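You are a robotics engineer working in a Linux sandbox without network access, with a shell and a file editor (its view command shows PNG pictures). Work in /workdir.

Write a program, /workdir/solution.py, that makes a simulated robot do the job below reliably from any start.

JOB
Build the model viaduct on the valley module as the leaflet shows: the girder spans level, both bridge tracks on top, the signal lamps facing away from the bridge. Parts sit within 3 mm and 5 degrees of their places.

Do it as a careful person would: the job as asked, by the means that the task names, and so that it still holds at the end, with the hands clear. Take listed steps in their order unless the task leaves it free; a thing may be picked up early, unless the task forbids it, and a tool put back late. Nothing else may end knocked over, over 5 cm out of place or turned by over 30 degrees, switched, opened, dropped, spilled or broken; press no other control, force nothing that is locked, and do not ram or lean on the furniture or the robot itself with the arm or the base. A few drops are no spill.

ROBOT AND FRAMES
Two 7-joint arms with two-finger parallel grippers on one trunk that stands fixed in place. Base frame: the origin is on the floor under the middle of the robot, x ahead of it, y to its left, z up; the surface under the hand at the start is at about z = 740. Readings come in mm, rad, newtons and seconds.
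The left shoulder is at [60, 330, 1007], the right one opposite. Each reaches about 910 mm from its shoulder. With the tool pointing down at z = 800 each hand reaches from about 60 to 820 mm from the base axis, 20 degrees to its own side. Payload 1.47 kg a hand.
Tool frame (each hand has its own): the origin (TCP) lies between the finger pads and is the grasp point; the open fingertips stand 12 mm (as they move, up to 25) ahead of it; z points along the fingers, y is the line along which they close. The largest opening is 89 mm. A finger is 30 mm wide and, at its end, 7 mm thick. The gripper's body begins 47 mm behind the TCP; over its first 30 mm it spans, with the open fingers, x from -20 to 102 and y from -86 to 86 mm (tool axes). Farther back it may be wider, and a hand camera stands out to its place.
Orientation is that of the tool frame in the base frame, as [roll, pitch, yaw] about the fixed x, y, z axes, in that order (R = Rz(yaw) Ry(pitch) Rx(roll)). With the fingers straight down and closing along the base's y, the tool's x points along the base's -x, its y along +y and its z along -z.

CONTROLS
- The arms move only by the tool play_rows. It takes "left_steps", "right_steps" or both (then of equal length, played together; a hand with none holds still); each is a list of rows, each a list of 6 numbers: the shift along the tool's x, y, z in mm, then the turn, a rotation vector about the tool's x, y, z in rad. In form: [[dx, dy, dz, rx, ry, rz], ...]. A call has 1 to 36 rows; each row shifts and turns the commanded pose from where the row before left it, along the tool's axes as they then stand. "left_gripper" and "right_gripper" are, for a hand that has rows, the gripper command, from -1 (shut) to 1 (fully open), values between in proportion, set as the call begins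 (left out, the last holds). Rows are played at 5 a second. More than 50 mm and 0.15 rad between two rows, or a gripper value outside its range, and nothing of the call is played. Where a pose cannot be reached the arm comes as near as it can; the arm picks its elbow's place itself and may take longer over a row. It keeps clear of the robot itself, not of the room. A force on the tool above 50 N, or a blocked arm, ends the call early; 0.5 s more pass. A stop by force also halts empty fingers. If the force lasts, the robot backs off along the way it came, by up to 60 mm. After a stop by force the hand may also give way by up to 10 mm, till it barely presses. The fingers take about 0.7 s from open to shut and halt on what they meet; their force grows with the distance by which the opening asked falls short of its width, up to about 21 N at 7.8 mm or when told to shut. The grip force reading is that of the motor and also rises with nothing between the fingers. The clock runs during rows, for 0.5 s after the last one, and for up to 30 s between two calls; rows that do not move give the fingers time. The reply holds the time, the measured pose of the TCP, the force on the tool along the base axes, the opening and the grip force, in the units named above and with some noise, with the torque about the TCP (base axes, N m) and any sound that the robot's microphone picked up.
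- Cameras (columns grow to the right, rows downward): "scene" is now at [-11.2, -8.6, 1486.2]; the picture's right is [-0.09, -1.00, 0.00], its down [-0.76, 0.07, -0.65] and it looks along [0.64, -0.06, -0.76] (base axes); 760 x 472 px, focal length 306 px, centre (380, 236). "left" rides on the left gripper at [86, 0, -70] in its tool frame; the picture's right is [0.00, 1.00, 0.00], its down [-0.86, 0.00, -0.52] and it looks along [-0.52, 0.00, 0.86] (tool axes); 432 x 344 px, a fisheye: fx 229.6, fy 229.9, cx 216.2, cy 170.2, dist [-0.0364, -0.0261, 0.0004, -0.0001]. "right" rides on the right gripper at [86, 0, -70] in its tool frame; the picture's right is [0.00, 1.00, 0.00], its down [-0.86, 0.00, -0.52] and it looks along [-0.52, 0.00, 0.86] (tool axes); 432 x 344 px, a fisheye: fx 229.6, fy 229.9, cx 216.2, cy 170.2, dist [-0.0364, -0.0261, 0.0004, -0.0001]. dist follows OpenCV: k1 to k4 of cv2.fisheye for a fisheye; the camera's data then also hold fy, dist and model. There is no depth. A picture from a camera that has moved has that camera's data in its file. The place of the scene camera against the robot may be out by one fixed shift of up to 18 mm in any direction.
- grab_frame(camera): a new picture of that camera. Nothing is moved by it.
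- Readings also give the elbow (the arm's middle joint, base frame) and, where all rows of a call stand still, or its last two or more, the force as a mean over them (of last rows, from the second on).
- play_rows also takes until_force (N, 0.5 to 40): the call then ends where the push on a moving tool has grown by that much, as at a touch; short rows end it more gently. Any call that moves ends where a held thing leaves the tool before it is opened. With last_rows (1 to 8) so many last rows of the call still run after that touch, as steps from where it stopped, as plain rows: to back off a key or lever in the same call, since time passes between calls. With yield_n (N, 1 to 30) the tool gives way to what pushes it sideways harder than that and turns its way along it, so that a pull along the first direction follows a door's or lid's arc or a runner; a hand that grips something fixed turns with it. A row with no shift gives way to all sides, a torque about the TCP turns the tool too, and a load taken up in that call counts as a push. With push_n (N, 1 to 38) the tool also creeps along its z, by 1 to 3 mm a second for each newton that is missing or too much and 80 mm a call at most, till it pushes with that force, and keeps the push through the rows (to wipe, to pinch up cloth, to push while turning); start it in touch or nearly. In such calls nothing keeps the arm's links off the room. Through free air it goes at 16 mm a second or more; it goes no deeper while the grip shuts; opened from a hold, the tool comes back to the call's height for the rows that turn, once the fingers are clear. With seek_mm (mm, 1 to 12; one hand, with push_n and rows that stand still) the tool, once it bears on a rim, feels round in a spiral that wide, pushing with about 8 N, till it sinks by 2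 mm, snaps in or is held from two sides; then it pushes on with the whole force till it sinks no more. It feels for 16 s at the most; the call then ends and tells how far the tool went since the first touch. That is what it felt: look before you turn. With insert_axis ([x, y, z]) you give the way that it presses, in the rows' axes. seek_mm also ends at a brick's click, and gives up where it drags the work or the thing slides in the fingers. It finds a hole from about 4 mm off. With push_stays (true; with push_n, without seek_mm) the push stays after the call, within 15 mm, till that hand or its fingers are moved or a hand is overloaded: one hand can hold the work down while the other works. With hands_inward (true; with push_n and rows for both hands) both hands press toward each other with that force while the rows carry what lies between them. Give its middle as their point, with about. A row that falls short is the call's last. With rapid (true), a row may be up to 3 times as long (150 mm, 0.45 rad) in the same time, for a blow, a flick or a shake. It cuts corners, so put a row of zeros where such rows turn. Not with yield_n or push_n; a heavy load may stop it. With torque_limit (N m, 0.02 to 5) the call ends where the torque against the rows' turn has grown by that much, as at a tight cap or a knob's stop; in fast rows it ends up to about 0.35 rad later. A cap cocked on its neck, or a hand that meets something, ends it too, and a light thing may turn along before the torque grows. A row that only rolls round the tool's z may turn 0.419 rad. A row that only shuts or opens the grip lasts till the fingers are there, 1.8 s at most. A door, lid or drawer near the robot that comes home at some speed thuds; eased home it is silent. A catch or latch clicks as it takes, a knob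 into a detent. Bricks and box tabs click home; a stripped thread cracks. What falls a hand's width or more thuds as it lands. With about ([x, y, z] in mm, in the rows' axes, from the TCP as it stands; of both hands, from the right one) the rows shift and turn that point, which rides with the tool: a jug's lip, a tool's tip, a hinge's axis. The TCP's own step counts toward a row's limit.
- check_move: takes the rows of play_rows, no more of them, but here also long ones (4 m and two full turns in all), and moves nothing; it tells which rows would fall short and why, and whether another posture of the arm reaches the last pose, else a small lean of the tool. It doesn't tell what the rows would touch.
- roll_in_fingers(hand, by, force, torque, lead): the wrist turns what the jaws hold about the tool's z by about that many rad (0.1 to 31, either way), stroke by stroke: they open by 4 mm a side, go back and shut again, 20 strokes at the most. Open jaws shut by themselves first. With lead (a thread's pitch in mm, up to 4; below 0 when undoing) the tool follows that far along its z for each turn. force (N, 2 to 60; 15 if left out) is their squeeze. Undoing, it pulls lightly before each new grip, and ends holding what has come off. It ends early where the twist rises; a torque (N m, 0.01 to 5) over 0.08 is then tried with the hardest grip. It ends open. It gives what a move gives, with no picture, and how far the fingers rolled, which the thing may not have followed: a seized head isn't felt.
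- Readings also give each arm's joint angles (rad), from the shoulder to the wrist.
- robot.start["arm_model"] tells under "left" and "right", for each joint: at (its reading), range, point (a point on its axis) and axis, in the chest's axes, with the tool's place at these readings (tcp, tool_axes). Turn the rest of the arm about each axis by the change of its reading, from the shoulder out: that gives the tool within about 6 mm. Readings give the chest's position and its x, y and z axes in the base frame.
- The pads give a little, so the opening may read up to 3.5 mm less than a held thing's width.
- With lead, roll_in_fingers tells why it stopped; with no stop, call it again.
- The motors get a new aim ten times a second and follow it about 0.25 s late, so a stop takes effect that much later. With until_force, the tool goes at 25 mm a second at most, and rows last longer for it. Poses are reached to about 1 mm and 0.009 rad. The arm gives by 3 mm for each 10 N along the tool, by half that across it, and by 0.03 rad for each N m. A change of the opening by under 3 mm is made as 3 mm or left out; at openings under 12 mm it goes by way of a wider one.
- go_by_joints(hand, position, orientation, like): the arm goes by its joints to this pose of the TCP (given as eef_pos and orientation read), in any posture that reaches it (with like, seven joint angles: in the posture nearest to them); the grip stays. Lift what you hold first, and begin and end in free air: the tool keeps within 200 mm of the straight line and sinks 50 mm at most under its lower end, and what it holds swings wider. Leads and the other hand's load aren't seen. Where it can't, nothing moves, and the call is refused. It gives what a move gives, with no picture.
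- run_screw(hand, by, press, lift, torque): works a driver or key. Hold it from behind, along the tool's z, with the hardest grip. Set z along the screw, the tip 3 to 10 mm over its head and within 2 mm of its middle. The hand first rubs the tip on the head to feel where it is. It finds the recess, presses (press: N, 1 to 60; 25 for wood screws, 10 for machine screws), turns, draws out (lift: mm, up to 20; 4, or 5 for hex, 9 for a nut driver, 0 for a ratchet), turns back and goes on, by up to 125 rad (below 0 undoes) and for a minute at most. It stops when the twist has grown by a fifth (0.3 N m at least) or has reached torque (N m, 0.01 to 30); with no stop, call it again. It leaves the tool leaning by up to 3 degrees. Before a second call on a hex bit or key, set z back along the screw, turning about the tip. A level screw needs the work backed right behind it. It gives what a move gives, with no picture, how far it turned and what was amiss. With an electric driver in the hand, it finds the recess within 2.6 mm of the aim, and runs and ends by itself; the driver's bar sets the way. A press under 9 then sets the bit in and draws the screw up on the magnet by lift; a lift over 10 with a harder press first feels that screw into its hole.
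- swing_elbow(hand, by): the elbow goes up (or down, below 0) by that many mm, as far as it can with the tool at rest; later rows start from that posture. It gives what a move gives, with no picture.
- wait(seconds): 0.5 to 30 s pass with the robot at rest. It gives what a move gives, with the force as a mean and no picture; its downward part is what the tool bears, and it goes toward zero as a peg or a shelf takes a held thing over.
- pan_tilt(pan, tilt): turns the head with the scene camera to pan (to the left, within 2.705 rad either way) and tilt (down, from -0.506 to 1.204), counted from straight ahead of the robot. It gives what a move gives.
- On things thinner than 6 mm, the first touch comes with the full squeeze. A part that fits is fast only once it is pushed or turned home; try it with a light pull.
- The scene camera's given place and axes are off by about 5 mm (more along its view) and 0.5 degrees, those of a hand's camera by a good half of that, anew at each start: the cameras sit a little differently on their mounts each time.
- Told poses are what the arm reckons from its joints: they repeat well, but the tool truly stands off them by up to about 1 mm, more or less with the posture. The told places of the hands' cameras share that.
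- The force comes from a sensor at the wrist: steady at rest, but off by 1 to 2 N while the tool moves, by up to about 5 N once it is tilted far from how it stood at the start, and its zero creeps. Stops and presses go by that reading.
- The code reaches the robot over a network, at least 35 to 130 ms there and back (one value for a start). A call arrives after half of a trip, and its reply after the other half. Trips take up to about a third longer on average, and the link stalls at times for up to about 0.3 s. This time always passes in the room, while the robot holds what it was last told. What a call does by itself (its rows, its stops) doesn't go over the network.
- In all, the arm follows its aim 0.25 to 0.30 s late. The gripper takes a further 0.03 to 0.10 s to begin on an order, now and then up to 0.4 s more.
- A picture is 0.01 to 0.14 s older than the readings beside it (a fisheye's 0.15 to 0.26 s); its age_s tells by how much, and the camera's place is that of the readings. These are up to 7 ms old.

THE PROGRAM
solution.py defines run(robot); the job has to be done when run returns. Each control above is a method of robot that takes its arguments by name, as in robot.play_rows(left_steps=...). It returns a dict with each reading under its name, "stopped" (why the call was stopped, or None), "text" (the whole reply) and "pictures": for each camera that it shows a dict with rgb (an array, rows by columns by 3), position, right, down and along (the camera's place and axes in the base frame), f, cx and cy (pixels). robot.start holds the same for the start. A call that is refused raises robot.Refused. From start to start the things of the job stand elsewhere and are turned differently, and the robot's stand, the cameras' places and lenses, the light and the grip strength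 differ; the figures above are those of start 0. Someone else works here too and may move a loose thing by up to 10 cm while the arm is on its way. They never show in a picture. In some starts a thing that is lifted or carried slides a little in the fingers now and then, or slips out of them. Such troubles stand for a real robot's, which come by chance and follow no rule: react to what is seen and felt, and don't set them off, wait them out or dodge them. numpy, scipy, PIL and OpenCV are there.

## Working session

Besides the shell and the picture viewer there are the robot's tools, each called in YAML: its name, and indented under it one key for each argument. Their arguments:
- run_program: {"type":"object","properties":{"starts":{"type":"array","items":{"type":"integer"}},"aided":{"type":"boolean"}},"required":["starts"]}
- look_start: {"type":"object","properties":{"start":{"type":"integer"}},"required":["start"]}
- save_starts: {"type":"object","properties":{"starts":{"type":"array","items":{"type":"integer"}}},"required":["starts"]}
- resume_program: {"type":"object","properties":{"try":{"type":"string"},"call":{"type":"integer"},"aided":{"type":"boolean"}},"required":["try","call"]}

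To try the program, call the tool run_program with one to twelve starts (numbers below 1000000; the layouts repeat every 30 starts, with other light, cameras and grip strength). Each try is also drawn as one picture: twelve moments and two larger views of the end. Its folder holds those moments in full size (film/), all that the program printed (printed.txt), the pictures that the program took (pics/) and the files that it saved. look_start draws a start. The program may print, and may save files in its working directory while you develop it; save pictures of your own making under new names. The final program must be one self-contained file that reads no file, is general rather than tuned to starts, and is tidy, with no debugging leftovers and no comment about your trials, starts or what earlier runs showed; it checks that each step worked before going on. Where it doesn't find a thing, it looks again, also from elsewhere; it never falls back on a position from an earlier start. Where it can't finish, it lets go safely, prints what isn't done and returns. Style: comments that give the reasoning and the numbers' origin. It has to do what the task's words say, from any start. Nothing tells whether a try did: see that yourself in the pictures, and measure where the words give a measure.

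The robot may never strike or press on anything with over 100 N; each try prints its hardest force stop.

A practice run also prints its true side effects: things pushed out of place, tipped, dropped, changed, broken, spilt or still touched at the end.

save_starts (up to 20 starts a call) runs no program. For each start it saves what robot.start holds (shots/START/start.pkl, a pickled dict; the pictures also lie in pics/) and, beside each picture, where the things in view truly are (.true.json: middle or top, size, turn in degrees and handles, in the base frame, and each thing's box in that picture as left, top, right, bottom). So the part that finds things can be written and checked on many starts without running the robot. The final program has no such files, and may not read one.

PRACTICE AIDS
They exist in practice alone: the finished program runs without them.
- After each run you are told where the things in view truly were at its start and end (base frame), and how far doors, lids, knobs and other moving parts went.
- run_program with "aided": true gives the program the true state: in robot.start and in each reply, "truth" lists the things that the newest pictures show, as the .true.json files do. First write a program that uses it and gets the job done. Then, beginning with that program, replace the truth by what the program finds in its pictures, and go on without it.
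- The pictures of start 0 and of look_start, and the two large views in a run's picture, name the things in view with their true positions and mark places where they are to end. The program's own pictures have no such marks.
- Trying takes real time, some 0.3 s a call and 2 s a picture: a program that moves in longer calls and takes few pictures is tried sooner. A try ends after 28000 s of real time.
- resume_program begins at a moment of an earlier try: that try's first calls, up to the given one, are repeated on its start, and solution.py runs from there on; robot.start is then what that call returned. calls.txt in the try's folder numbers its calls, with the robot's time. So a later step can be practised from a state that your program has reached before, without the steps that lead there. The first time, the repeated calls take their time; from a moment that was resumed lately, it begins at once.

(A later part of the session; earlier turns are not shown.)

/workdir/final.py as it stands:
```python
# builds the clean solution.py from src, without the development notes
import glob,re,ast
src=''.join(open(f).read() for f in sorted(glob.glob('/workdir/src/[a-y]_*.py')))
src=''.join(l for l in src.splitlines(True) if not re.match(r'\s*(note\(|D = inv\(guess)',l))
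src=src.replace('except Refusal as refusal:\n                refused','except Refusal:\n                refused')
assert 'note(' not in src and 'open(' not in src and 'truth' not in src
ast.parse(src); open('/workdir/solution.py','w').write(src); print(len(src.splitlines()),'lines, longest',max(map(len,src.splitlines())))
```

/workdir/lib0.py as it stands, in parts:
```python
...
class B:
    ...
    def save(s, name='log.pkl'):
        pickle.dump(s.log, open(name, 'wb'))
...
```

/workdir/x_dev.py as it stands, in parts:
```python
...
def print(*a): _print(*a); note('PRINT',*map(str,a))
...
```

```bash
cd /workdir; python3 final.py; python3 -m pyflakes solution.py 2>/dev/null; cp solution.py final_a.py
```

```text
2020 lines, longest 165
```

run_program:
  starts: [70,71,72,73,74,75,76,77,78,79]

```text
start 70: the program ran to its end; ended at 876 s after 577 calls; force stops 0; side effects: none; picture: runs/043_start70/film.png
truly, at the start (base frame, mm): short stone pier middle [602.0, -392.0, 774.0], turned -7.0 degrees; tall stone pier middle [786.0, 202.0, 790.0], turned -117.0 degrees; medium stone pier middle [695.0, 216.0, 782.0], turned -112.0 degrees; stone abutment middle [590.0, 203.0, 770.0], turned 123.0 degrees; bridge track middle [485.0, 28.0, 745.0], turned -99.0 degrees; track signal middle [503.0, 176.0, 781.0], turned 147.0 degrees; stone abutment middle [713.0, -360.0, 770.0], turned 93.0 degrees; bridge track middle [476.0, -178.0, 745.0], turned -88.0 degrees; track signal middle [459.0, -317.0, 781.0], turned -168.0 degrees; girder span middle [559.0, 79.0, 750.0], turned -90.0 degrees; girder span middle [547.0, -30.0, 750.0], turned -90.0 degrees; girder span middle [535.0, -147.0, 750.0], turned 92.0 degrees; girder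 span middle [512.0, -404.0, 750.0], turned 45.0 degrees; valley module middle [647.0, -90.0, 808.0], turned -90.0 degrees; wheelset middle [530.0, 324.0, 754.0], turned -90.0 degrees
truly, at the end (base frame, mm): short stone pier middle [647.0, -2.0, 820.0], turned -90.0 degrees; tall stone pier middle [647.0, -90.0, 804.0], turned -90.0 degrees; medium stone pier middle [647.0, -178.0, 812.0], turned -90.0 degrees; stone abutment middle [647.0, 86.0, 842.0], turned 90.0 degrees; bridge track middle [647.0, -2.0, 868.0], turned 90.0 degrees; track signal middle [614.0, 119.0, 909.0], turned 90.0 degrees; stone abutment middle [647.0, -266.0, 842.0], turned -90.0 degrees; bridge track middle [648.0, -179.0, 868.0], turned -90.0 degrees; track signal middle [680.0, -299.0, 909.0], turned -91.0 degrees; girder span middle [647.0, 42.0, 858.0], turned -90.0 degrees; girder span middle [647.0, -46.0, 858.0], turned -90.0 degrees; girder span middle [647.0, -133.0, 858.0], turned 90.0 degrees; girder span middle [647.0, -222.0, 858.0], turned 90.0 degrees; green lead middle [364.0, -569.0, 743.0]; green plug middle [478.0, -540.0, 746.0], turned -90.0 degrees; wheelset middle [530.0, 456.0, 754.0], turned -90.0 degrees

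start 71: the program ran to its end; ended at 928 s after 595 calls; force stops 0; side effects: none; picture: runs/043_start71/film.png
truly, at the start (base frame, mm): short stone pier middle [490.0, -243.0, 774.0], turned 38.0 degrees; tall stone pier middle [479.0, 242.0, 790.0], turned 116.0 degrees; medium stone pier middle [568.0, 338.0, 782.0], turned -124.0 degrees; stone abutment middle [677.0, 379.0, 770.0], turned -118.0 degrees; bridge track middle [437.0, 60.0, 745.0], turned -95.0 degrees; track signal middle [405.0, 213.0, 781.0], turned 177.0 degrees; stone abutment middle [541.0, -322.0, 770.0], turned -155.0 degrees; bridge track middle [424.0, -141.0, 745.0], turned -84.0 degrees; track signal middle [417.0, -286.0, 781.0], turned -152.0 degrees; girder span middle [501.0, 138.0, 750.0], turned -93.0 degrees; girder span middle [499.0, 7.0, 750.0], turned -97.0 degrees; girder span middle [513.0, -97.0, 750.0], turned -93.0 degrees; girder span middle [460.0, -354.0, 750.0], turned 132.0 degrees; valley module middle [597.0, -40.0, 808.0], turned -90.0 degrees; viaduct leaflet middle [732.0, -40.0, 885.0], turned -90.0 degrees; wheelset middle [480.0, 374.0, 754.0], turned -90.0 degrees
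truly, at the end (base frame, mm): short stone pier middle [597.0, 48.0, 820.0], turned 90.0 degrees; tall stone pier middle [597.0, -41.0, 804.0], turned -90.0 degrees; medium stone pier middle [597.0, -128.0, 812.0], turned -90.0 degrees; stone abutment middle [597.0, 135.0, 842.0], turned 90.0 degrees; bridge track middle [597.0, 48.0, 868.0], turned -90.0 degrees; track signal middle [564.0, 169.0, 909.0], turned 90.0 degrees; stone abutment middle [597.0, -216.0, 842.0], turned -90.0 degrees; bridge track middle [596.0, -129.0, 868.0], turned -90.0 degrees; track signal middle [630.0, -249.0, 909.0], turned -91.0 degrees; girder span middle [597.0, 91.0, 858.0], turned -90.0 degrees; girder span middle [597.0, 3.0, 858.0], turned -90.0 degrees; girder span middle [597.0, -84.0, 858.0], turned -90.0 degrees; girder span middle [597.0, -172.0, 858.0], turned 90.0 degrees; green lead middle [314.0, -519.0, 743.0]; green plug middle [428.0, -490.0, 746.0], turned -90.0 degrees; green plug middle [428.0, -548.0, 746.0], turned -90.0 degrees

start 72: the program ran to its end; ended at 1045 s after 641 calls; force stops 0; side effects: none; picture: runs/043_start72/film.png
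truly, at the start (base frame, mm): short stone pier middle [766.0, -332.0, 774.0], turned -37.0 degrees; tall stone pier middle [468.0, 248.0, 790.0], turned 39.0 degrees; medium stone pier middle [742.0, 276.0, 782.0], turned -81.0 degrees; stone abutment middle [661.0, 233.0, 770.0], turned 176.0 degrees; bridge track middle [463.0, 79.0, 745.0], turned -94.0 degrees; track signal middle [551.0, 165.0, 781.0], turned 171.0 degrees; stone abutment middle [512.0, -318.0, 770.0], turned -79.0 degrees; bridge track middle [462.0, -166.0, 745.0], turned -87.0 degrees; track signal middle [561.0, -177.0, 781.0], turned -167.0 degrees; girder span middle [553.0, 256.0, 750.0], turned 168.0 degrees; girder span middle [539.0, 21.0, 750.0], turned -73.0 degrees; girder span middle [520.0, -141.0, 750.0], turned -89.0 degrees; girder span middle [732.0, -417.0, 750.0], turned 119.0 degrees; green plug middle [478.0, -490.0, 746.0], turned -90.0 degrees; valley module middle [647.0, -40.0, 808.0], turned -90.0 degrees; green lead middle [364.0, -519.0, 743.0]
truly, at the end (base frame, mm): short stone pier middle [647.0, 47.0, 820.0], turned -90.0 degrees; tall stone pier middle [647.0, -41.0, 804.0], turned 90.0 degrees; medium stone pier middle [647.0, -128.0, 812.0], turned -90.0 degrees; stone abutment middle [647.0, 136.0, 842.0], turned 90.0 degrees; bridge track middle [647.0, 48.0, 868.0], turned -90.0 degrees; track signal middle [614.0, 169.0, 909.0], turned 90.0 degrees; stone abutment middle [647.0, -217.0, 842.0], turned -90.0 degrees; bridge track middle [648.0, -129.0, 868.0], turned -90.0 degrees; track signal middle [680.0, -250.0, 909.0], turned -90.0 degrees; girder span middle [647.0, 91.0, 858.0], turned 90.0 degrees; girder span middle [647.0, 3.0, 858.0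], turned -90.0 degrees; girder span middle [647.0, -85.0, 858.0], turned -90.0 degrees; girder span middle [647.0, -173.0, 858.0], turned 90.0 degrees; green lead middle [364.0, -519.0, 743.0]; green plug middle [478.0, -490.0, 746.0], turned -90.0 degrees; green plug middle [478.0, -548.0, 746.0], turned -90.0 degrees
the girder span has been moved

start 73: the program ran to its end; ended at 991 s after 647 calls; force stops 0; side effects: none; picture: runs/043_start73/film.png
truly, at the start (base frame, mm): short stone pier middle [535.0, -304.0, 774.0], turned 67.0 degrees; tall stone pier middle [477.0, 209.0, 790.0], turned -156.0 degrees; medium stone pier middle [544.0, 237.0, 782.0], turned 10.0 degrees; stone abutment middle [663.0, 226.0, 770.0], turned -122.0 degrees; bridge track middle [418.0, 57.0, 745.0], turned -93.0 degrees; track signal middle [404.0, 200.0, 781.0], turned -173.0 degrees; stone abutment middle [498.0, -231.0, 770.0], turned 144.0 degrees; bridge track middle [430.0, -144.0, 745.0], turned -91.0 degrees; track signal middle [503.0, -353.0, 781.0], turned 153.0 degrees; girder span middle [481.0, 127.0, 750.0], turned 85.0 degrees; girder span middle [496.0, 9.0, 750.0], turned -92.0 degrees; girder span middle [508.0, -127.0, 750.0], turned -100.0 degrees; girder span middle [443.0, -379.0, 750.0], turned -59.0 degrees; green plug middle [428.0, -490.0, 746.0], turned -90.0 degrees; valley module middle [597.0, -40.0, 808.0], turned -90.0 degrees; green plug middle [428.0, -548.0, 746.0], turned -90.0 degrees
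truly, at the end (base frame, mm): short stone pier middle [597.0, 48.0, 820.0], turned -90.0 degrees; tall stone pier middle [597.0, -40.0, 804.0], turned -90.0 degrees; medium stone pier middle [597.0, -128.0, 812.0], turned -90.0 degrees; stone abutment middle [597.0, 136.0, 842.0], turned 90.0 degrees; bridge track middle [598.0, 48.0, 868.0], turned -90.0 degrees; track signal middle [564.0, 169.0, 909.0], turned 90.0 degrees; stone abutment middle [597.0, -216.0, 842.0], turned -90.0 degrees; bridge track middle [597.0, -129.0, 868.0], turned -90.0 degrees; track signal middle [630.0, -249.0, 909.0], turned -91.0 degrees; girder span middle [597.0, 91.0, 858.0], turned 90.0 degrees; girder span middle [597.0, 4.0, 858.0], turned -90.0 degrees; girder span middle [597.0, -84.0, 858.0], turned -90.0 degrees; girder span middle [597.0, -172.0, 858.0], turned -90.0 degrees; green lead middle [314.0, -519.0, 743.0]; green plug middle [428.0, -490.0, 746.0], turned -90.0 degrees; green plug middle [428.0, -548.0, 746.0], turned -90.0 degrees
the tall pier slipped out of the fingers

start 74: the program ran to its end; ended at 1009 s after 655 calls; force stops 0; side effects: none; picture: runs/043_start74/film.png
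truly, at the start (base frame, mm): short stone pier middle [497.0, -385.0, 774.0], turned 49.0 degrees; tall stone pier middle [775.0, 241.0, 790.0], turned 58.0 degrees; medium stone pier middle [683.0, 332.0, 782.0], turned 34.0 degrees; stone abutment middle [476.0, 248.0, 770.0], turned 58.0 degrees; bridge track middle [465.0, 80.0, 745.0], turned 75.0 degrees; track signal middle [513.0, 200.0, 781.0], turned -162.0 degrees; stone abutment middle [702.0, -348.0, 770.0], turned 35.0 degrees; bridge track middle [475.0, -112.0, 745.0], turned 89.0 degrees; track signal middle [532.0, -311.0, 781.0], turned -169.0 degrees; girder span middle [589.0, 245.0, 750.0], turned -140.0 degrees; girder span middle [554.0, -6.0, 750.0], turned -74.0 degrees; girder span middle [540.0, -200.0, 750.0], turned -93.0 degrees; girder span middle [587.0, -367.0, 750.0], turned 168.0 degrees; valley module middle [647.0, -40.0, 808.0], turned -90.0 degrees; green plug middle [478.0, -490.0, 746.0], turned -90.0 degrees; green lead middle [364.0, -519.0, 743.0]
truly, at the end (base frame, mm): short stone pier middle [647.0, 47.0, 820.0], turned 90.0 degrees; tall stone pier middle [647.0, -40.0, 804.0], turned 90.0 degrees; medium stone pier middle [647.0, -128.0, 812.0], turned 90.0 degrees; stone abutment middle [647.0, 135.0, 842.0], turned 90.0 degrees; bridge track middle [647.0, 48.0, 868.0], turned 90.0 degrees; track signal middle [614.0, 169.0, 909.0], turned 87.0 degrees; stone abutment middle [647.0, -216.0, 842.0], turned -90.0 degrees; bridge track middle [647.0, -129.0, 868.0], turned 90.0 degrees; track signal middle [680.0, -249.0, 909.0], turned -91.0 degrees; girder span middle [647.0, 91.0, 858.0], turned -90.0 degrees; girder span middle [647.0, 4.0, 858.0],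 turned -90.0 degrees; girder span middle [647.0, -84.0, 858.0], turned -90.0 degrees; girder span middle [647.0, -172.0, 858.0], turned 90.0 degrees; green lead middle [364.0, -519.0, 743.0]; green plug middle [478.0, -490.0, 746.0], turned -90.0 degrees; green plug middle [478.0, -548.0, 746.0], turned -90.0 degrees
the girder span has been moved

start 75: the program ran to its end; ended at 903 s after 567 calls; force stops 0; side effects: none; picture: runs/043_start75/film.png
truly, at the start (base frame, mm): short stone pier middle [549.0, -385.0, 774.0], turned 72.0 degrees; tall stone pier middle [798.0, 262.0, 790.0], turned -146.0 degrees; medium stone pier middle [691.0, 346.0, 782.0], turned -96.0 degrees; stone abutment middle [697.0, 221.0, 770.0], turned -76.0 degrees; bridge track middle [488.0, 72.0, 745.0], turned -82.0 degrees; track signal middle [526.0, 188.0, 781.0], turned 171.0 degrees; stone abutment middle [489.0, -369.0, 770.0], turned 64.0 degrees; bridge track middle [507.0, -150.0, 745.0], turned 101.0 degrees; track signal middle [611.0, -365.0, 781.0], turned -167.0 degrees; girder span middle [532.0, 277.0, 750.0], turned -82.0 degrees; girder span middle [558.0, 47.0, 750.0], turned -87.0 degrees; girder span middle [562.0, -303.0, 750.0], turned -97.0 degrees; girder span middle [735.0, -331.0, 750.0], turned 43.0 degrees; wheelset middle [530.0, 374.0, 754.0], turned -90.0 degrees; valley module middle [647.0, -40.0, 808.0], turned -90.0 degrees; wheelset middle [530.0, 418.0, 754.0], turned -90.0 degrees
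truly, at the end (base frame, mm): short stone pier middle [647.0, 48.0, 820.0], turned 90.0 degrees; tall stone pier middle [647.0, -40.0, 804.0], turned -90.0 degrees; medium stone pier middle [647.0, -129.0, 812.0], turned -90.0 degrees; stone abutment middle [647.0, 135.0, 842.0], turned 90.0 degrees; bridge track middle [647.0, 48.0, 868.0], turned -90.0 degrees; track signal middle [614.0, 169.0, 909.0], turned 90.0 degrees; stone abutment middle [647.0, -216.0, 842.0], turned -90.0 degrees; bridge track middle [647.0, -129.0, 868.0], turned 90.0 degrees; track signal middle [680.0, -249.0, 909.0], turned -89.0 degrees; girder span middle [647.0, 91.0, 858.0], turned -90.0 degrees; girder span middle [647.0, 4.0, 858.0], turned -90.0 degrees; girder span middle [647.0, -84.0, 858.0], turned -90.0 degrees; girder span middle [647.0, -172.0, 858.0], turned 90.0 degrees; green lead middle [364.0, -519.0, 743.0]; green plug middle [478.0, -490.0, 746.0], turned -90.0 degrees; green plug middle [478.0, -548.0, 746.0], turned -90.0 degrees

start 76: the program ran to its end; ended at 871 s after 579 calls; force stops 0; side effects: none; picture: runs/043_start76/film.png
truly, at the start (base frame, mm): short stone pier middle [522.0, -241.0, 774.0], turned 164.0 degrees; tall stone pier middle [712.0, 296.0, 790.0], turned -76.0 degrees; medium stone pier middle [532.0, 103.0, 782.0], turned -136.0 degrees; stone abutment middle [644.0, 189.0, 770.0], turned -110.0 degrees; bridge track middle [474.0, 28.0, 745.0], turned -91.0 degrees; track signal middle [590.0, 170.0, 781.0], turned 179.0 degrees; stone abutment middle [485.0, -442.0, 770.0], turned -76.0 degrees; bridge track middle [466.0, -179.0, 745.0], turned -91.0 degrees; track signal middle [495.0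, -307.0, 781.0], turned -179.0 degrees; girder span middle [531.0, 189.0, 750.0], turned 93.0 degrees; girder span middle [559.0, -15.0, 750.0], turned -81.0 degrees; girder span middle [564.0, -131.0, 750.0], turned -93.0 degrees; girder span middle [647.0, -398.0, 750.0], turned -124.0 degrees; valley module middle [647.0, -90.0, 808.0], turned -90.0 degrees; wheelset middle [530.0, 324.0, 754.0], turned -90.0 degrees
truly, at the end (base frame, mm): short stone pier middle [647.0, -3.0, 820.0], turned 90.0 degrees; tall stone pier middle [647.0, -90.0, 804.0], turned 90.0 degrees; medium stone pier middle [647.0, -178.0, 812.0], turned -90.0 degrees; stone abutment middle [647.0, 86.0, 842.0], turned 90.0 degrees; bridge track middle [648.0, -1.0, 868.0], turned -90.0 degrees; track signal middle [614.0, 119.0, 909.0], turned 90.0 degrees; stone abutment middle [647.0, -266.0, 842.0], turned -90.0 degrees; bridge track middle [648.0, -179.0, 868.0], turned -90.0 degrees; track signal middle [680.0, -300.0, 909.0], turned -91.0 degrees; girder span middle [647.0, 42.0, 858.0], turned 90.0 degrees; girder span middle [647.0, -46.0, 858.0], turned -90.0 degrees; girder span middle [648.0, -134.0, 858.0], turned -90.0 degrees; girder span middle [647.0, -222.0, 858.0], turned -90.0 degrees; green lead middle [364.0, -569.0, 743.0]; green plug middle [478.0, -540.0, 746.0], turned -90.0 degrees; wheelset middle [530.0, 456.0, 754.0], turned -90.0 degrees

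start 77: the program ran to its end; ended at 1000 s after 656 calls; force stops 0; side effects: none; picture: runs/043_start77/film.png
truly, at the start (base frame, mm): short stone pier middle [425.0, -384.0, 774.0], turned 61.0 degrees; tall stone pier middle [567.0, 191.0, 790.0], turned -108.0 degrees; medium stone pier middle [665.0, 187.0, 782.0], turned -81.0 degrees; stone abutment middle [444.0, 264.0, 770.0], turned 32.0 degrees; bridge track middle [409.0, 5.0, 745.0], turned -88.0 degrees; track signal middle [509.0, 171.0, 781.0], turned 173.0 degrees; stone abutment middle [713.0, -376.0, 770.0], turned 6.0 degrees; bridge track middle [416.0, -205.0, 745.0], turned 81.0 degrees; track signal middle [496.0, -384.0, 781.0], turned 162.0 degrees; girder span middle [470.0, 75.0, 750.0], turned -79.0 degrees; girder span middle [510.0, -40.0, 750.0], turned -81.0 degrees; girder span middle [484.0, -184.0, 750.0], turned -77.0 degrees; girder span middle [645.0, -414.0, 750.0], turned 123.0 degrees; valley module middle [597.0, -90.0, 808.0], turned -90.0 degrees; viaduct leaflet middle [732.0, -90.0, 885.0], turned -90.0 degrees; green plug middle [428.0, -540.0, 746.0], turned -90.0 degrees
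truly, at the end (base frame, mm): short stone pier middle [597.0, -2.0, 820.0], turned 90.0 degrees; tall stone pier middle [597.0, -90.0, 804.0], turned -90.0 degrees; medium stone pier middle [597.0, -178.0, 812.0], turned -90.0 degrees; stone abutment middle [597.0, 86.0, 842.0], turned 90.0 degrees; bridge track middle [597.0, -1.0, 868.0], turned -90.0 degrees; track signal middle [564.0, 118.0, 909.0], turned 91.0 degrees; stone abutment middle [597.0, -266.0, 842.0], turned -91.0 degrees; bridge track middle [598.0, -179.0, 868.0], turned 90.0 degrees; track signal middle [630.0, -299.0, 909.0], turned -89.0 degrees; girder span middle [597.0, 41.0, 858.0], turned -90.0 degrees; girder span middle [597.0, -46.0, 858.0], turned -90.0 degrees; girder span middle [597.0, -134.0, 858.0], turned -90.0 degrees; girder span middle [597.0, -222.0, 858.0], turned 90.0 degrees; green lead middle [314.0, -569.0, 743.0]; green plug middle [428.0, -540.0, 746.0], turned -90.0 degrees; wheelset middle [480.0, 456.0, 754.0], turned -90.0 degrees
the bridge track slipped out of the fingers

start 78: the program ran to its end; ended at 926 s after 588 calls; force stops 0; side effects: none; picture: runs/043_start78/film.png
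truly, at the start (base frame, mm): short stone pier middle [483.0, -426.0, 774.0], turned -82.0 degrees; tall stone pier middle [677.0, 130.0, 790.0], turned -99.0 degrees; medium stone pier middle [616.0, 164.0, 782.0], turned -89.0 degrees; stone abutment middle [513.0, 160.0, 770.0], turned -145.0 degrees; bridge track middle [472.0, -50.0, 745.0], turned -84.0 degrees; track signal middle [566.0, 163.0, 781.0], turned 162.0 degrees; stone abutment middle [677.0, -432.0, 770.0], turned 167.0 degrees; bridge track middle [478.0, -249.0, 745.0], turned -98.0 degrees; track signal middle [553.0, -430.0, 781.0], turned -170.0 degrees; girder span middle [744.0, 195.0, 750.0], turned 162.0 degrees; girder span middle [544.0, -11.0, 750.0], turned 82.0 degrees; girder span middle [551.0, -175.0, 750.0], turned -97.0 degrees; girder span middle [547.0, -333.0, 750.0], turned -87.0 degrees; valley module middle [647.0, -140.0, 808.0], turned -90.0 degrees; wheelset middle [530.0, 274.0, 754.0], turned -90.0 degrees; wheelset middle [530.0, 318.0, 754.0], turned -90.0 degrees
truly, at the end (base frame, mm): short stone pier middle [647.0, -52.0, 820.0], turned -90.0 degrees; tall stone pier middle [647.0, -141.0, 804.0], turned -90.0 degrees; medium stone pier middle [647.0, -228.0, 812.0], turned -90.0 degrees; stone abutment middle [647.0, 36.0, 842.0], turned 90.0 degrees; bridge track middle [648.0, -52.0, 868.0], turned -90.0 degrees; track signal middle [614.0, 69.0, 909.0], turned 89.0 degrees; stone abutment middle [647.0, -316.0, 842.0], turned -90.0 degrees; bridge track middle [648.0, -229.0, 868.0], turned -90.0 degrees; track signal middle [680.0, -349.0, 909.0], turned -90.0 degrees; girder span middle [648.0, -9.0, 858.0], turned 90.0 degrees; girder span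 middle [648.0, -97.0, 858.0], turned 90.0 degrees; girder span middle [647.0, -184.0, 858.0], turned -90.0 degrees; girder span middle [647.0, -272.0, 858.0], turned -90.0 degrees; green lead middle [364.0, -619.0, 743.0]; green plug middle [478.0, -590.0, 746.0], turned -90.0 degrees; wheelset middle [530.0, 406.0, 754.0], turned -90.0 degrees

start 79: the program ran to its end; ended at 945 s after 595 calls; force stops 0; side effects: none; picture: runs/043_start79/film.png
truly, at the start (base frame, mm): short stone pier middle [489.0, -346.0, 774.0], turned 138.0 degrees; tall stone pier middle [563.0, 201.0, 790.0], turned 15.0 degrees; medium stone pier middle [655.0, 276.0, 782.0], turned 45.0 degrees; stone abutment middle [780.0, 294.0, 770.0], turned 81.0 degrees; bridge track middle [489.0, 58.0, 745.0], turned -83.0 degrees; track signal middle [506.0, 206.0, 781.0], turned -143.0 degrees; stone abutment middle [636.0, -319.0, 770.0], turned -86.0 degrees; bridge track middle [473.0, -148.0, 745.0], turned -74.0 degrees; track signal middle [556.0, -317.0, 781.0], turned -155.0 degrees; girder span middle [549.0, 280.0, 750.0], turned -17.0 degrees; girder span middle [555.0, 35.0, 750.0], turned -96.0 degrees; girder span middle [549.0, -89.0, 750.0], turned -93.0 degrees; girder span middle [544.0, -226.0, 750.0], turned -88.0 degrees; valley module middle [647.0, -40.0, 808.0], turned -90.0 degrees; wheelset middle [530.0, 374.0, 754.0], turned -90.0 degrees; viaduct leaflet middle [782.0, -40.0, 885.0], turned -90.0 degrees
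truly, at the end (base frame, mm): short stone pier middle [647.0, 47.0, 820.0], turned -90.0 degrees; tall stone pier middle [647.0, -41.0, 804.0], turned 90.0 degrees; medium stone pier middle [647.0, -129.0, 812.0], turned -90.0 degrees; stone abutment middle [647.0, 135.0, 842.0], turned 90.0 degrees; bridge track middle [648.0, 48.0, 868.0], turned -90.0 degrees; track signal middle [614.0, 169.0, 909.0], turned 89.0 degrees; stone abutment middle [647.0, -216.0, 842.0], turned -90.0 degrees; bridge track middle [647.0, -129.0, 868.0], turned -90.0 degrees; track signal middle [680.0, -250.0, 909.0], turned -90.0 degrees; girder span middle [647.0, 91.0, 858.0], turned -90.0 degrees; girder span middle [647.0, 3.0, 858.0], turned -90.0 degrees; girder span middle [647.0, -84.0, 858.0], turned -90.0 degrees; girder span middle [647.0, -172.0, 858.0], turned -90.0 degrees; green lead middle [364.0, -519.0, 743.0]; green plug middle [478.0, -490.0, 746.0], turned -90.0 degrees; green plug middle [478.0, -548.0, 746.0], turned -90.0 degrees
```

View /workdir/runs/043_start74/film.png

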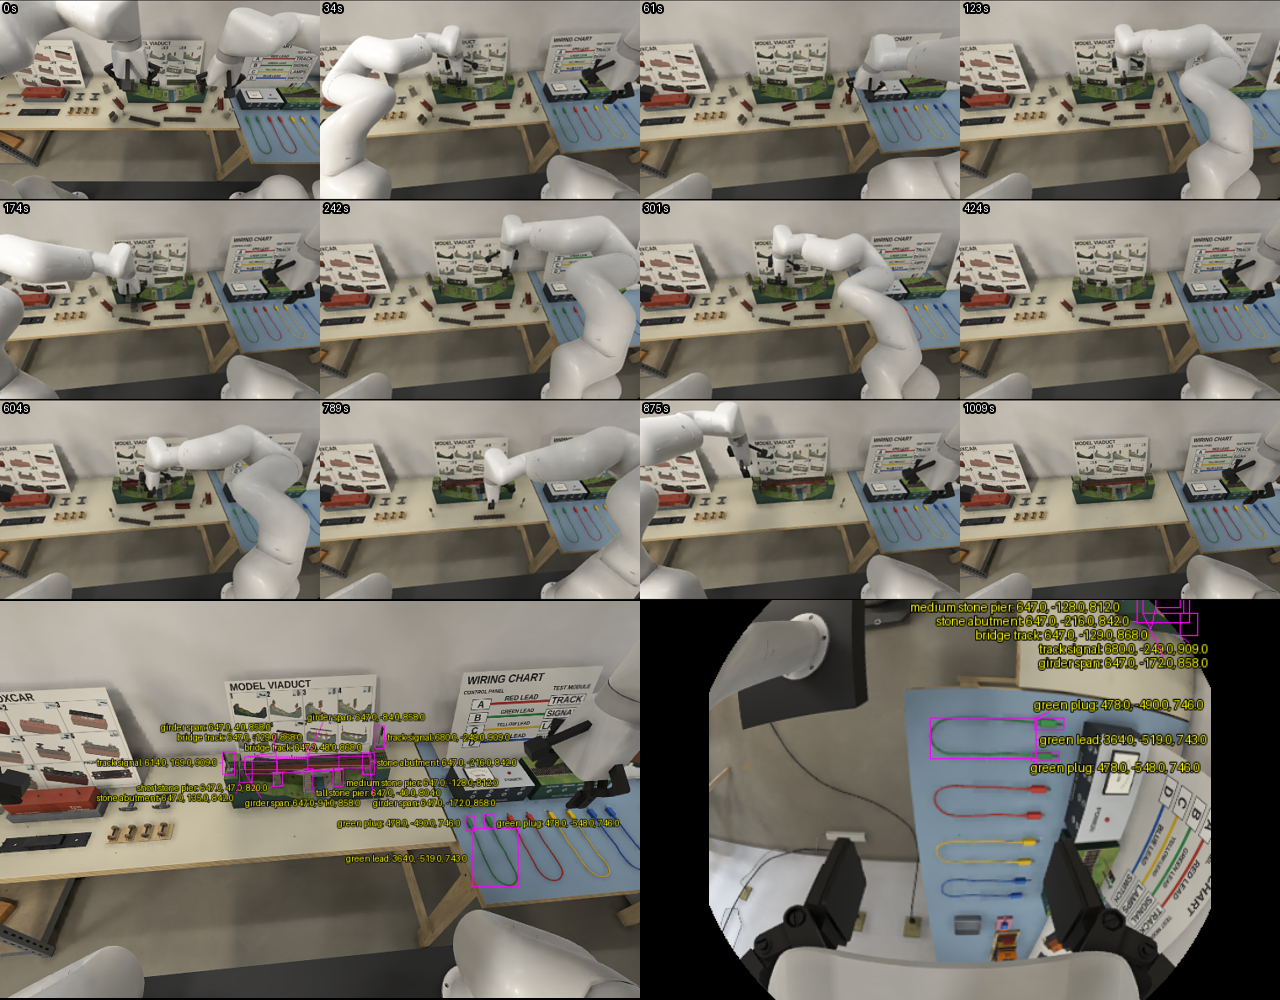

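```bash
cd /workdir; ls runs/043_start74 runs/043_start74/film | head -50; ls runs/043_start74/pics | tail -30; cat src/h_look.py
```

```text
runs/043_start74:
calls.txt
film
film.png
pics
printed.txt
solution.py

runs/043_start74/film:
00_0s.png
01_34s.png
02_61s.png
03_123s.png
04_174s.png
05_242s.png
06_301s.png
07_424s.png
08_604s.png
09_789s.png
10_875s.png
11_1009s.png
653_left.json
653_left.png
657_left.json
657_left.png
660_left.json
660_left.png
663_left.json
663_left.png
667_left.json
667_left.png
672_right.json
672_right.png
675_right.json
675_right.png
679_right.json
679_right.png
684_right.json
684_right.png
687_right.json
687_right.png
690_right.json
690_right.png
695_right.json
695_right.png
698_right.json
698_right.png
701_right.json
701_right.png
705_right.json
705_right.png


# ---------------------------------------------------------------- keeping track of where things are

# Where the left hand's camera stands for a survey, in the module's frame, and which way it looks; the
# right hand's views are their mirror images. Together they show every part of the table from several sides.
SURVEY = [((-260, 60, 250), 0), ((-250, 290, 250), 0), ((-60, 320, 250), 0), ((-75, 60, 215), 0), ((-130, 10, 250), 90),
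          ((0, 0, 220), 90), ((-10, 190, 270), 90), ((-110, 430, 250), 270), ((20, 410, 250), 270), ((0, 130, 220), 270)]


class Watcher(Mover):
    def __init__(self, robot):
        super().__init__(robot)
        self.module = None
        self.parts = []         # those that lie at known places
        self.traces = []        # each part's kind and place before the last move, and the older ones of missing parts
        self.failures = []      # the tool's poses and openings with which taking or dragging a part failed
        self.doubted = []       # places at which a part once seemed to be gone; they are not doubted twice
        self.unfound = None     # the parts that the last survey left missing
        self.stale = True       # whether the table has to be surveyed before the next move

    def solids(self, but=None):
        return [(MODULE, self.module), *[(part.kind.shape, part.where) for part in self.parts if part is not but]]

    def built(self, but=None):
        return [(MODULE, self.module), *[(part.kind.shape, part.where) for part in self.parts
                                         if part.step is not None and part is not but]]

    def seat_of(self, step):
        _, at, degrees = STEPS[step]
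        return self.module @ pose(at) @ turn_z(degrees)

    def enter(self, part, where):
        """Takes a measured pose for a part's place, and tells from it whether the part is built in or stands on the table."""
        kind, part.step = part.kind, None
        for step, degrees in itertools.product(range(len(STEPS)), kind.turns):
            seat = self.seat_of(step) @ turn_z(degrees)
            shift, turn = gap(seat @ pose(kind.middle), where @ pose(kind.middle))
            # The job allows 3 mm and 5 degrees. Sockets, pins and girders hold a part that is down within 3 degrees,
            # which is finer than it can be measured on a signal; an end that has caught stands 4.5 mm high or more.
            ends = apply(where, [(x, 0, 0) for x in (kind.low[0], kind.high[0])])[:, 2] - seat[2, 3]
            if STEPS[step][0] is kind and shift < 2.8 and turn < 15 and where[2, 2] > np.cos(np.radians(4.5)) and ends.max() < 2.2:
                part.where, part.step = seat, step
                return
        if stands(where):
            where = on_table(*where[:2, 3], np.degrees(np.arctan2(where[1, 0], where[0, 0])))
        height = height_of(kind.corners, where)
        part.where = shifted(where, (0, 0, -height * (height < 1.5)))

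    def viewpoint(self, hand, camera, heading):
        """A pose with the fingers down and the camera at a place, facing about the heading; None if there is none in easy reach."""
        poses = [camera @ pose((0, 0, higher)) @ turn_z(heading + more * hand.side) @ DOWN @ pose(-MOUNT[:3, 3])
                 for higher in (0, 40, 80) for more in (0, 15, -15, 30, -30, 45)]
        joints = hand.inverse(poses)
        good = (joints[:, 2] == 0) & (joints[:, 6] < 2.2) & (self.relief.room(gripper_cloud(89), poses) >= 8)
        return poses[good.argmax()] if good.any() else None

    def views_round(self, point, above, count, views=(), but=None):
        """Adds close pictures of a place to those given till there are so many, from sides as far apart as can be reached."""
        views, others, options = list(views), self.solids(but), []
        for hand, heading in itertools.product(self.hands, range(0, 360, 30)):
            poses = [pose(point + (0, 0, above + up)) @ turn_z(heading) @ pose((-back, 0, 0)) @ DOWN
                     for up, back in ((0, -10), (35, 0), (10, 55), (70, 0), (45, 70), (110, 0), (60, 130))]
            for rank, (tool, joints) in enumerate(zip(poses, hand.inverse(poses))):
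                if (joints[2] == 0 and self.relief.room(gripper_cloud(89), tool, floor=20)[0] >= 10 and not any(
                        solid.hides(apply(inv(place) @ tool, MOUNT[:3, 3]), apply(inv(place), [point]), -1)[0] for solid, place in others)):
                    options.append((hand, tool, joints, rank))
                    break

        def worth(option):
            hand, tool, joints, rank = option
            apart = min([gap(view.tool, tool)[1] for view in views] + [90 if count < 3 else 180])
            return apart - 6 * rank - 30 * hand.parked - 3 * np.abs(joints - self.read(hand, 'joint angles')).max()

        while len(views) < count and options:
            hand, tool, _, _ = options.pop(max(range(len(options)), key=lambda i: worth(options[i])))
            for view in self.look_from(hand, tool):
                # The arm's small errors move its camera; what stands fast round the place shows by how much.
                view.place = inv(site_shift(view, pose(point), self.built(but))) @ view.place
                views.append(view)
        return views

    def examine(self, part, least):
        """Measures a part's pose from close by, and gives the pictures. With less than the least support it counts as lost."""
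        self.relief = relief_of(self.module, self.parts)
        above = apply(part.where, part.kind.corners)[:, 2].max() - part.middle[2] + 45
        views, guess, step = [], part.where, part.step
        for count, enough in ((2, SURE), (4, least)):
            views = self.views_round(apply(guess, part.kind.middle), above, count, views, part)
            where, support = measure(part.kind, guess, views, self.solids(but=part), ANYHOW)
            # A fallen part, and a span most of all, is easily taken for one turned the other way.
            if where[2, 2] < 0.9 or (part.kind.overturns and support < SURE):
                for find in tested(part.kind, where, views, self.solids(but=part), ANYHOW):
                    if find.support > support + 0.04:
                        note('flipped', support, find.support)
                        support, _, where = find
            D = inv(guess @ pose(part.kind.middle)) @ where @ pose(part.kind.middle)
            note('left', D[:3, 3], np.degrees(turn_of(D)), support)
            self.enter(part, where)
            # One that still seems to sit where it was built in needs less proof: another may lie on it.
            if len(views) > 1 and support > enough - 0.08 * (step is not None and part.step == step):
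                return views
        self.parts.remove(part)
        return views

    def locate_module(self):
        """Finds the module from the head, then closely from a hand above it."""
        for hand in self.hands:
            self.travel(hand, hand.parking)
        for (pan, tilt), hand in zip(((-0.1, 0.88), (0.15, 0.8), (-0.35, 0.95), (-0.1, 0.7)), self.hands[::-1] * 2):
            self.call('pan_tilt', pan=pan, tilt=tilt)
            self.call('wait', seconds=0.5)
            scene = View(self.robot.grab_frame(camera='scene')['pictures']['scene'])
            rough, support = find_module(scene, on_table(600, 0, 0), 250, 10)
            self.relief = relief_of(rough, self.parts)
            if support < 0.5 or (where := self.viewpoint(hand, rough @ pose((-206, 0, 330)), 0)) is None:
                continue
            self.travel(hand, where)
            view = self.look(hand)
            module, support = calibrate([view], find_module(view, rough, 40, 4)[0])
            note('module', module[:2, 3], turn_of(module)[2], support)
            if support > 0.65:
                return module
            self.travel(hand, hand.parking)
        raise Trouble('the valley module was not found')

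    def overview(self):
        """Pictures of the whole table from both hands; they also fix the module's pose and the cameras' own errors."""
        if self.module is None:
            self.module = self.locate_module()
        # Until the parts are found, one may stand anywhere on the table.
        self.relief = Relief(self.module, [*self.solids(), (Solid([*BENCH, block(215, 430, (0, 102))]), self.module)])
        views = []
        for hand, ((x, y, z), heading) in itertools.product(self.hands, SURVEY):
            if (where := self.viewpoint(hand, self.module @ pose((x, y * hand.side, z)), heading * hand.side)) is not None:
                views += self.look_from(hand, where)
        self.module, support = calibrate(views, self.module, self.solids()[1:])
        note('survey', len(views), self.module[:2, 3], turn_of(self.module)[2], support)
        if support < 0.6:
            self.module = None
            raise Trouble('the module is no longer where it was')
        return views

    def check_built(self, views):
        """Makes sure that what was built in still sits right; what the views leave in doubt is looked at closely."""
        for part in [part for part in self.parts if part.step is not None]:
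            others, step = self.solids(but=part), part.step
            where, support = refine(part.kind, part.where, nearest_views(views, part.middle, others[:1]), others, ANYHOW / 2)
            self.enter(part, where)
            note('built', part.kind.name, gap(self.seat_of(step), where), support, part.step == step)
            if part.step != step or support < 0.5:
                part.where, part.step = self.seat_of(step), step
                views += self.examine(part, 0.54)

    def open_steps(self):
        return sorted(set(range(len(STEPS))) - {part.step for part in self.parts})

    def missing(self):
        return collections.Counter(kind for kind, _, _ in STEPS) - collections.Counter(part.kind for part in self.parts)

    def find_missing(self, views, least):
        """Searches the views for the missing parts and measures the doubtful ones. Gives places that may hold more."""
        # A part falls into a seat only from above it, which is once what it rests on is there.
        steps = self.open_steps()
        seats = [(STEPS[step][0], self.seat_of(step)) for step in steps if step < 5 or step > 10 or steps[0] >= (5 if step < 9 else 9)]
        finds, places = search(views, self.module, self.missing(), self.solids(), seats, self.last_held + self.traces)
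        found = [Part(find.kind, find.where) for find in finds]
        self.parts += found
        for part, find in zip(found, finds):
            note('found', find.kind.name, find.support, find.where[:3, 3], find.where[2, :3])
            if find.support < SURE or not stands(find.where):
                views += self.examine(part, least)
        return places

    def survey(self):
        """Finds the loose parts and checks those built in. While any is missing, it looks closely at likely places."""
        self.parts = [part for part in self.parts if part.step is not None]
        views, visited = self.overview(), []
        for part in self.parts:
            part.where = self.seat_of(part.step)
        # A part that fits only so-so is taken for found once a search with close views has nothing better.
        for least in (SURE, 0.58, 0.55, 0.53):
            places = self.find_missing(views, least) if self.missing() else []
            if least == SURE:
                self.check_built(views)
            self.relief = relief_of(self.module, self.parts)
            fresh = (place for place in places if all(np.linalg.norm(place - other) > 50 for other in visited))
            for place in itertools.islice(fresh, 3 if self.missing() else 0):
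                note('place', place)
                visited.append(place)
                views += self.views_round(place, 105, 3)
        # What is still missing may lie under another part; it is sought again when its step comes.
        self.stale, self.unfound = False, self.missing()

    def confirm(self, part, view):
        """Whether a part still shows where it is thought to be; if it stands on the table, its pose is made more exact."""
        where, support = refine(part.kind, part.where, [view], self.solids(but=part), STANDING / 2, (3, 2, 1.5))
        note('confirm', part.kind.name, gap(part.where, where), support)
        if support > 0.5 and stands(part.where):
            part.where = where
        return support > 0.38

    def check_neighbours(self, view, around):
        """Makes sure that the loose parts near a place haven't been moved, as far as the view shows them."""
        for part in self.parts:
            if (part.step is not None or np.linalg.norm(part.where[:2, 3] - around[:2, 3]) > 180
                    or any(np.linalg.norm(part.middle - place) < 3 for place in self.doubted)):
                continue
            shape = part.kind.shape
            sighting = Sighting(view, shape, part.where, lambda x: inv(view.place) @ shifted(part.where, (*x, 0)), self.solids(but=part))
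            # Most edges of a track's sleepers are hidden from any side.
            if len(sighting.points) > (0.12 if part.kind is TRACK else 0.3) * len(shape.points):
                support = fit([sighting], (1, 1), (2, 1.5))[1]
                note('near', part.kind.name, support)
                if support < 0.38:
                    self.stale = True
                    self.doubted.append(part.middle)
                    view.hand.balks.append(part.middle)
                    raise Trouble(f'the {part.kind.name} has been moved')
```

```bash
cd /workdir; ls runs/043_start74/pics/*.png | tail -36 | xargs -n1 basename | tr '\n' ' '; python3 - <<'E'
import glob
from PIL import Image
fs=sorted(glob.glob('runs/043_start74/pics/*.png'))[-36:]
sel=fs[4:20]
W,H=432,344
im=Image.new('RGB',(W*4,H*4))
for i,f in enumerate(sel): im.paste(Image.open(f).convert('RGB'),(W*(i%4),H*(i//4)))
im.save('v/a.png'); print([f[-14:] for f in sel])
E
```

```text
572_left.png 576_left.png 580_left.png 583_left.png 586_left.png 589_left.png 593_left.png 601_left.png 604_left.png 609_right.png 612_right.png 616_right.png 620_right.png 623_right.png 630_right.png 633_right.png 638_left.png 641_left.png 644_left.png 647_left.png 650_left.png 653_left.png 657_left.png 660_left.png 663_left.png 667_left.png 672_right.png 675_right.png 679_right.png 684_right.png 687_right.png 690_right.png 695_right.png 698_right.png 701_right.png 705_right.png ['s/586_left.png', 's/589_left.png', 's/593_left.png', 's/601_left.png', 's/604_left.png', '/609_right.png', '/612_right.png', '/616_right.png', '/620_right.png', '/623_right.png', '/630_right.png', '/633_right.png', 's/638_left.png', 's/641_left.png', 's/644_left.png', 's/647_left.png']
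```

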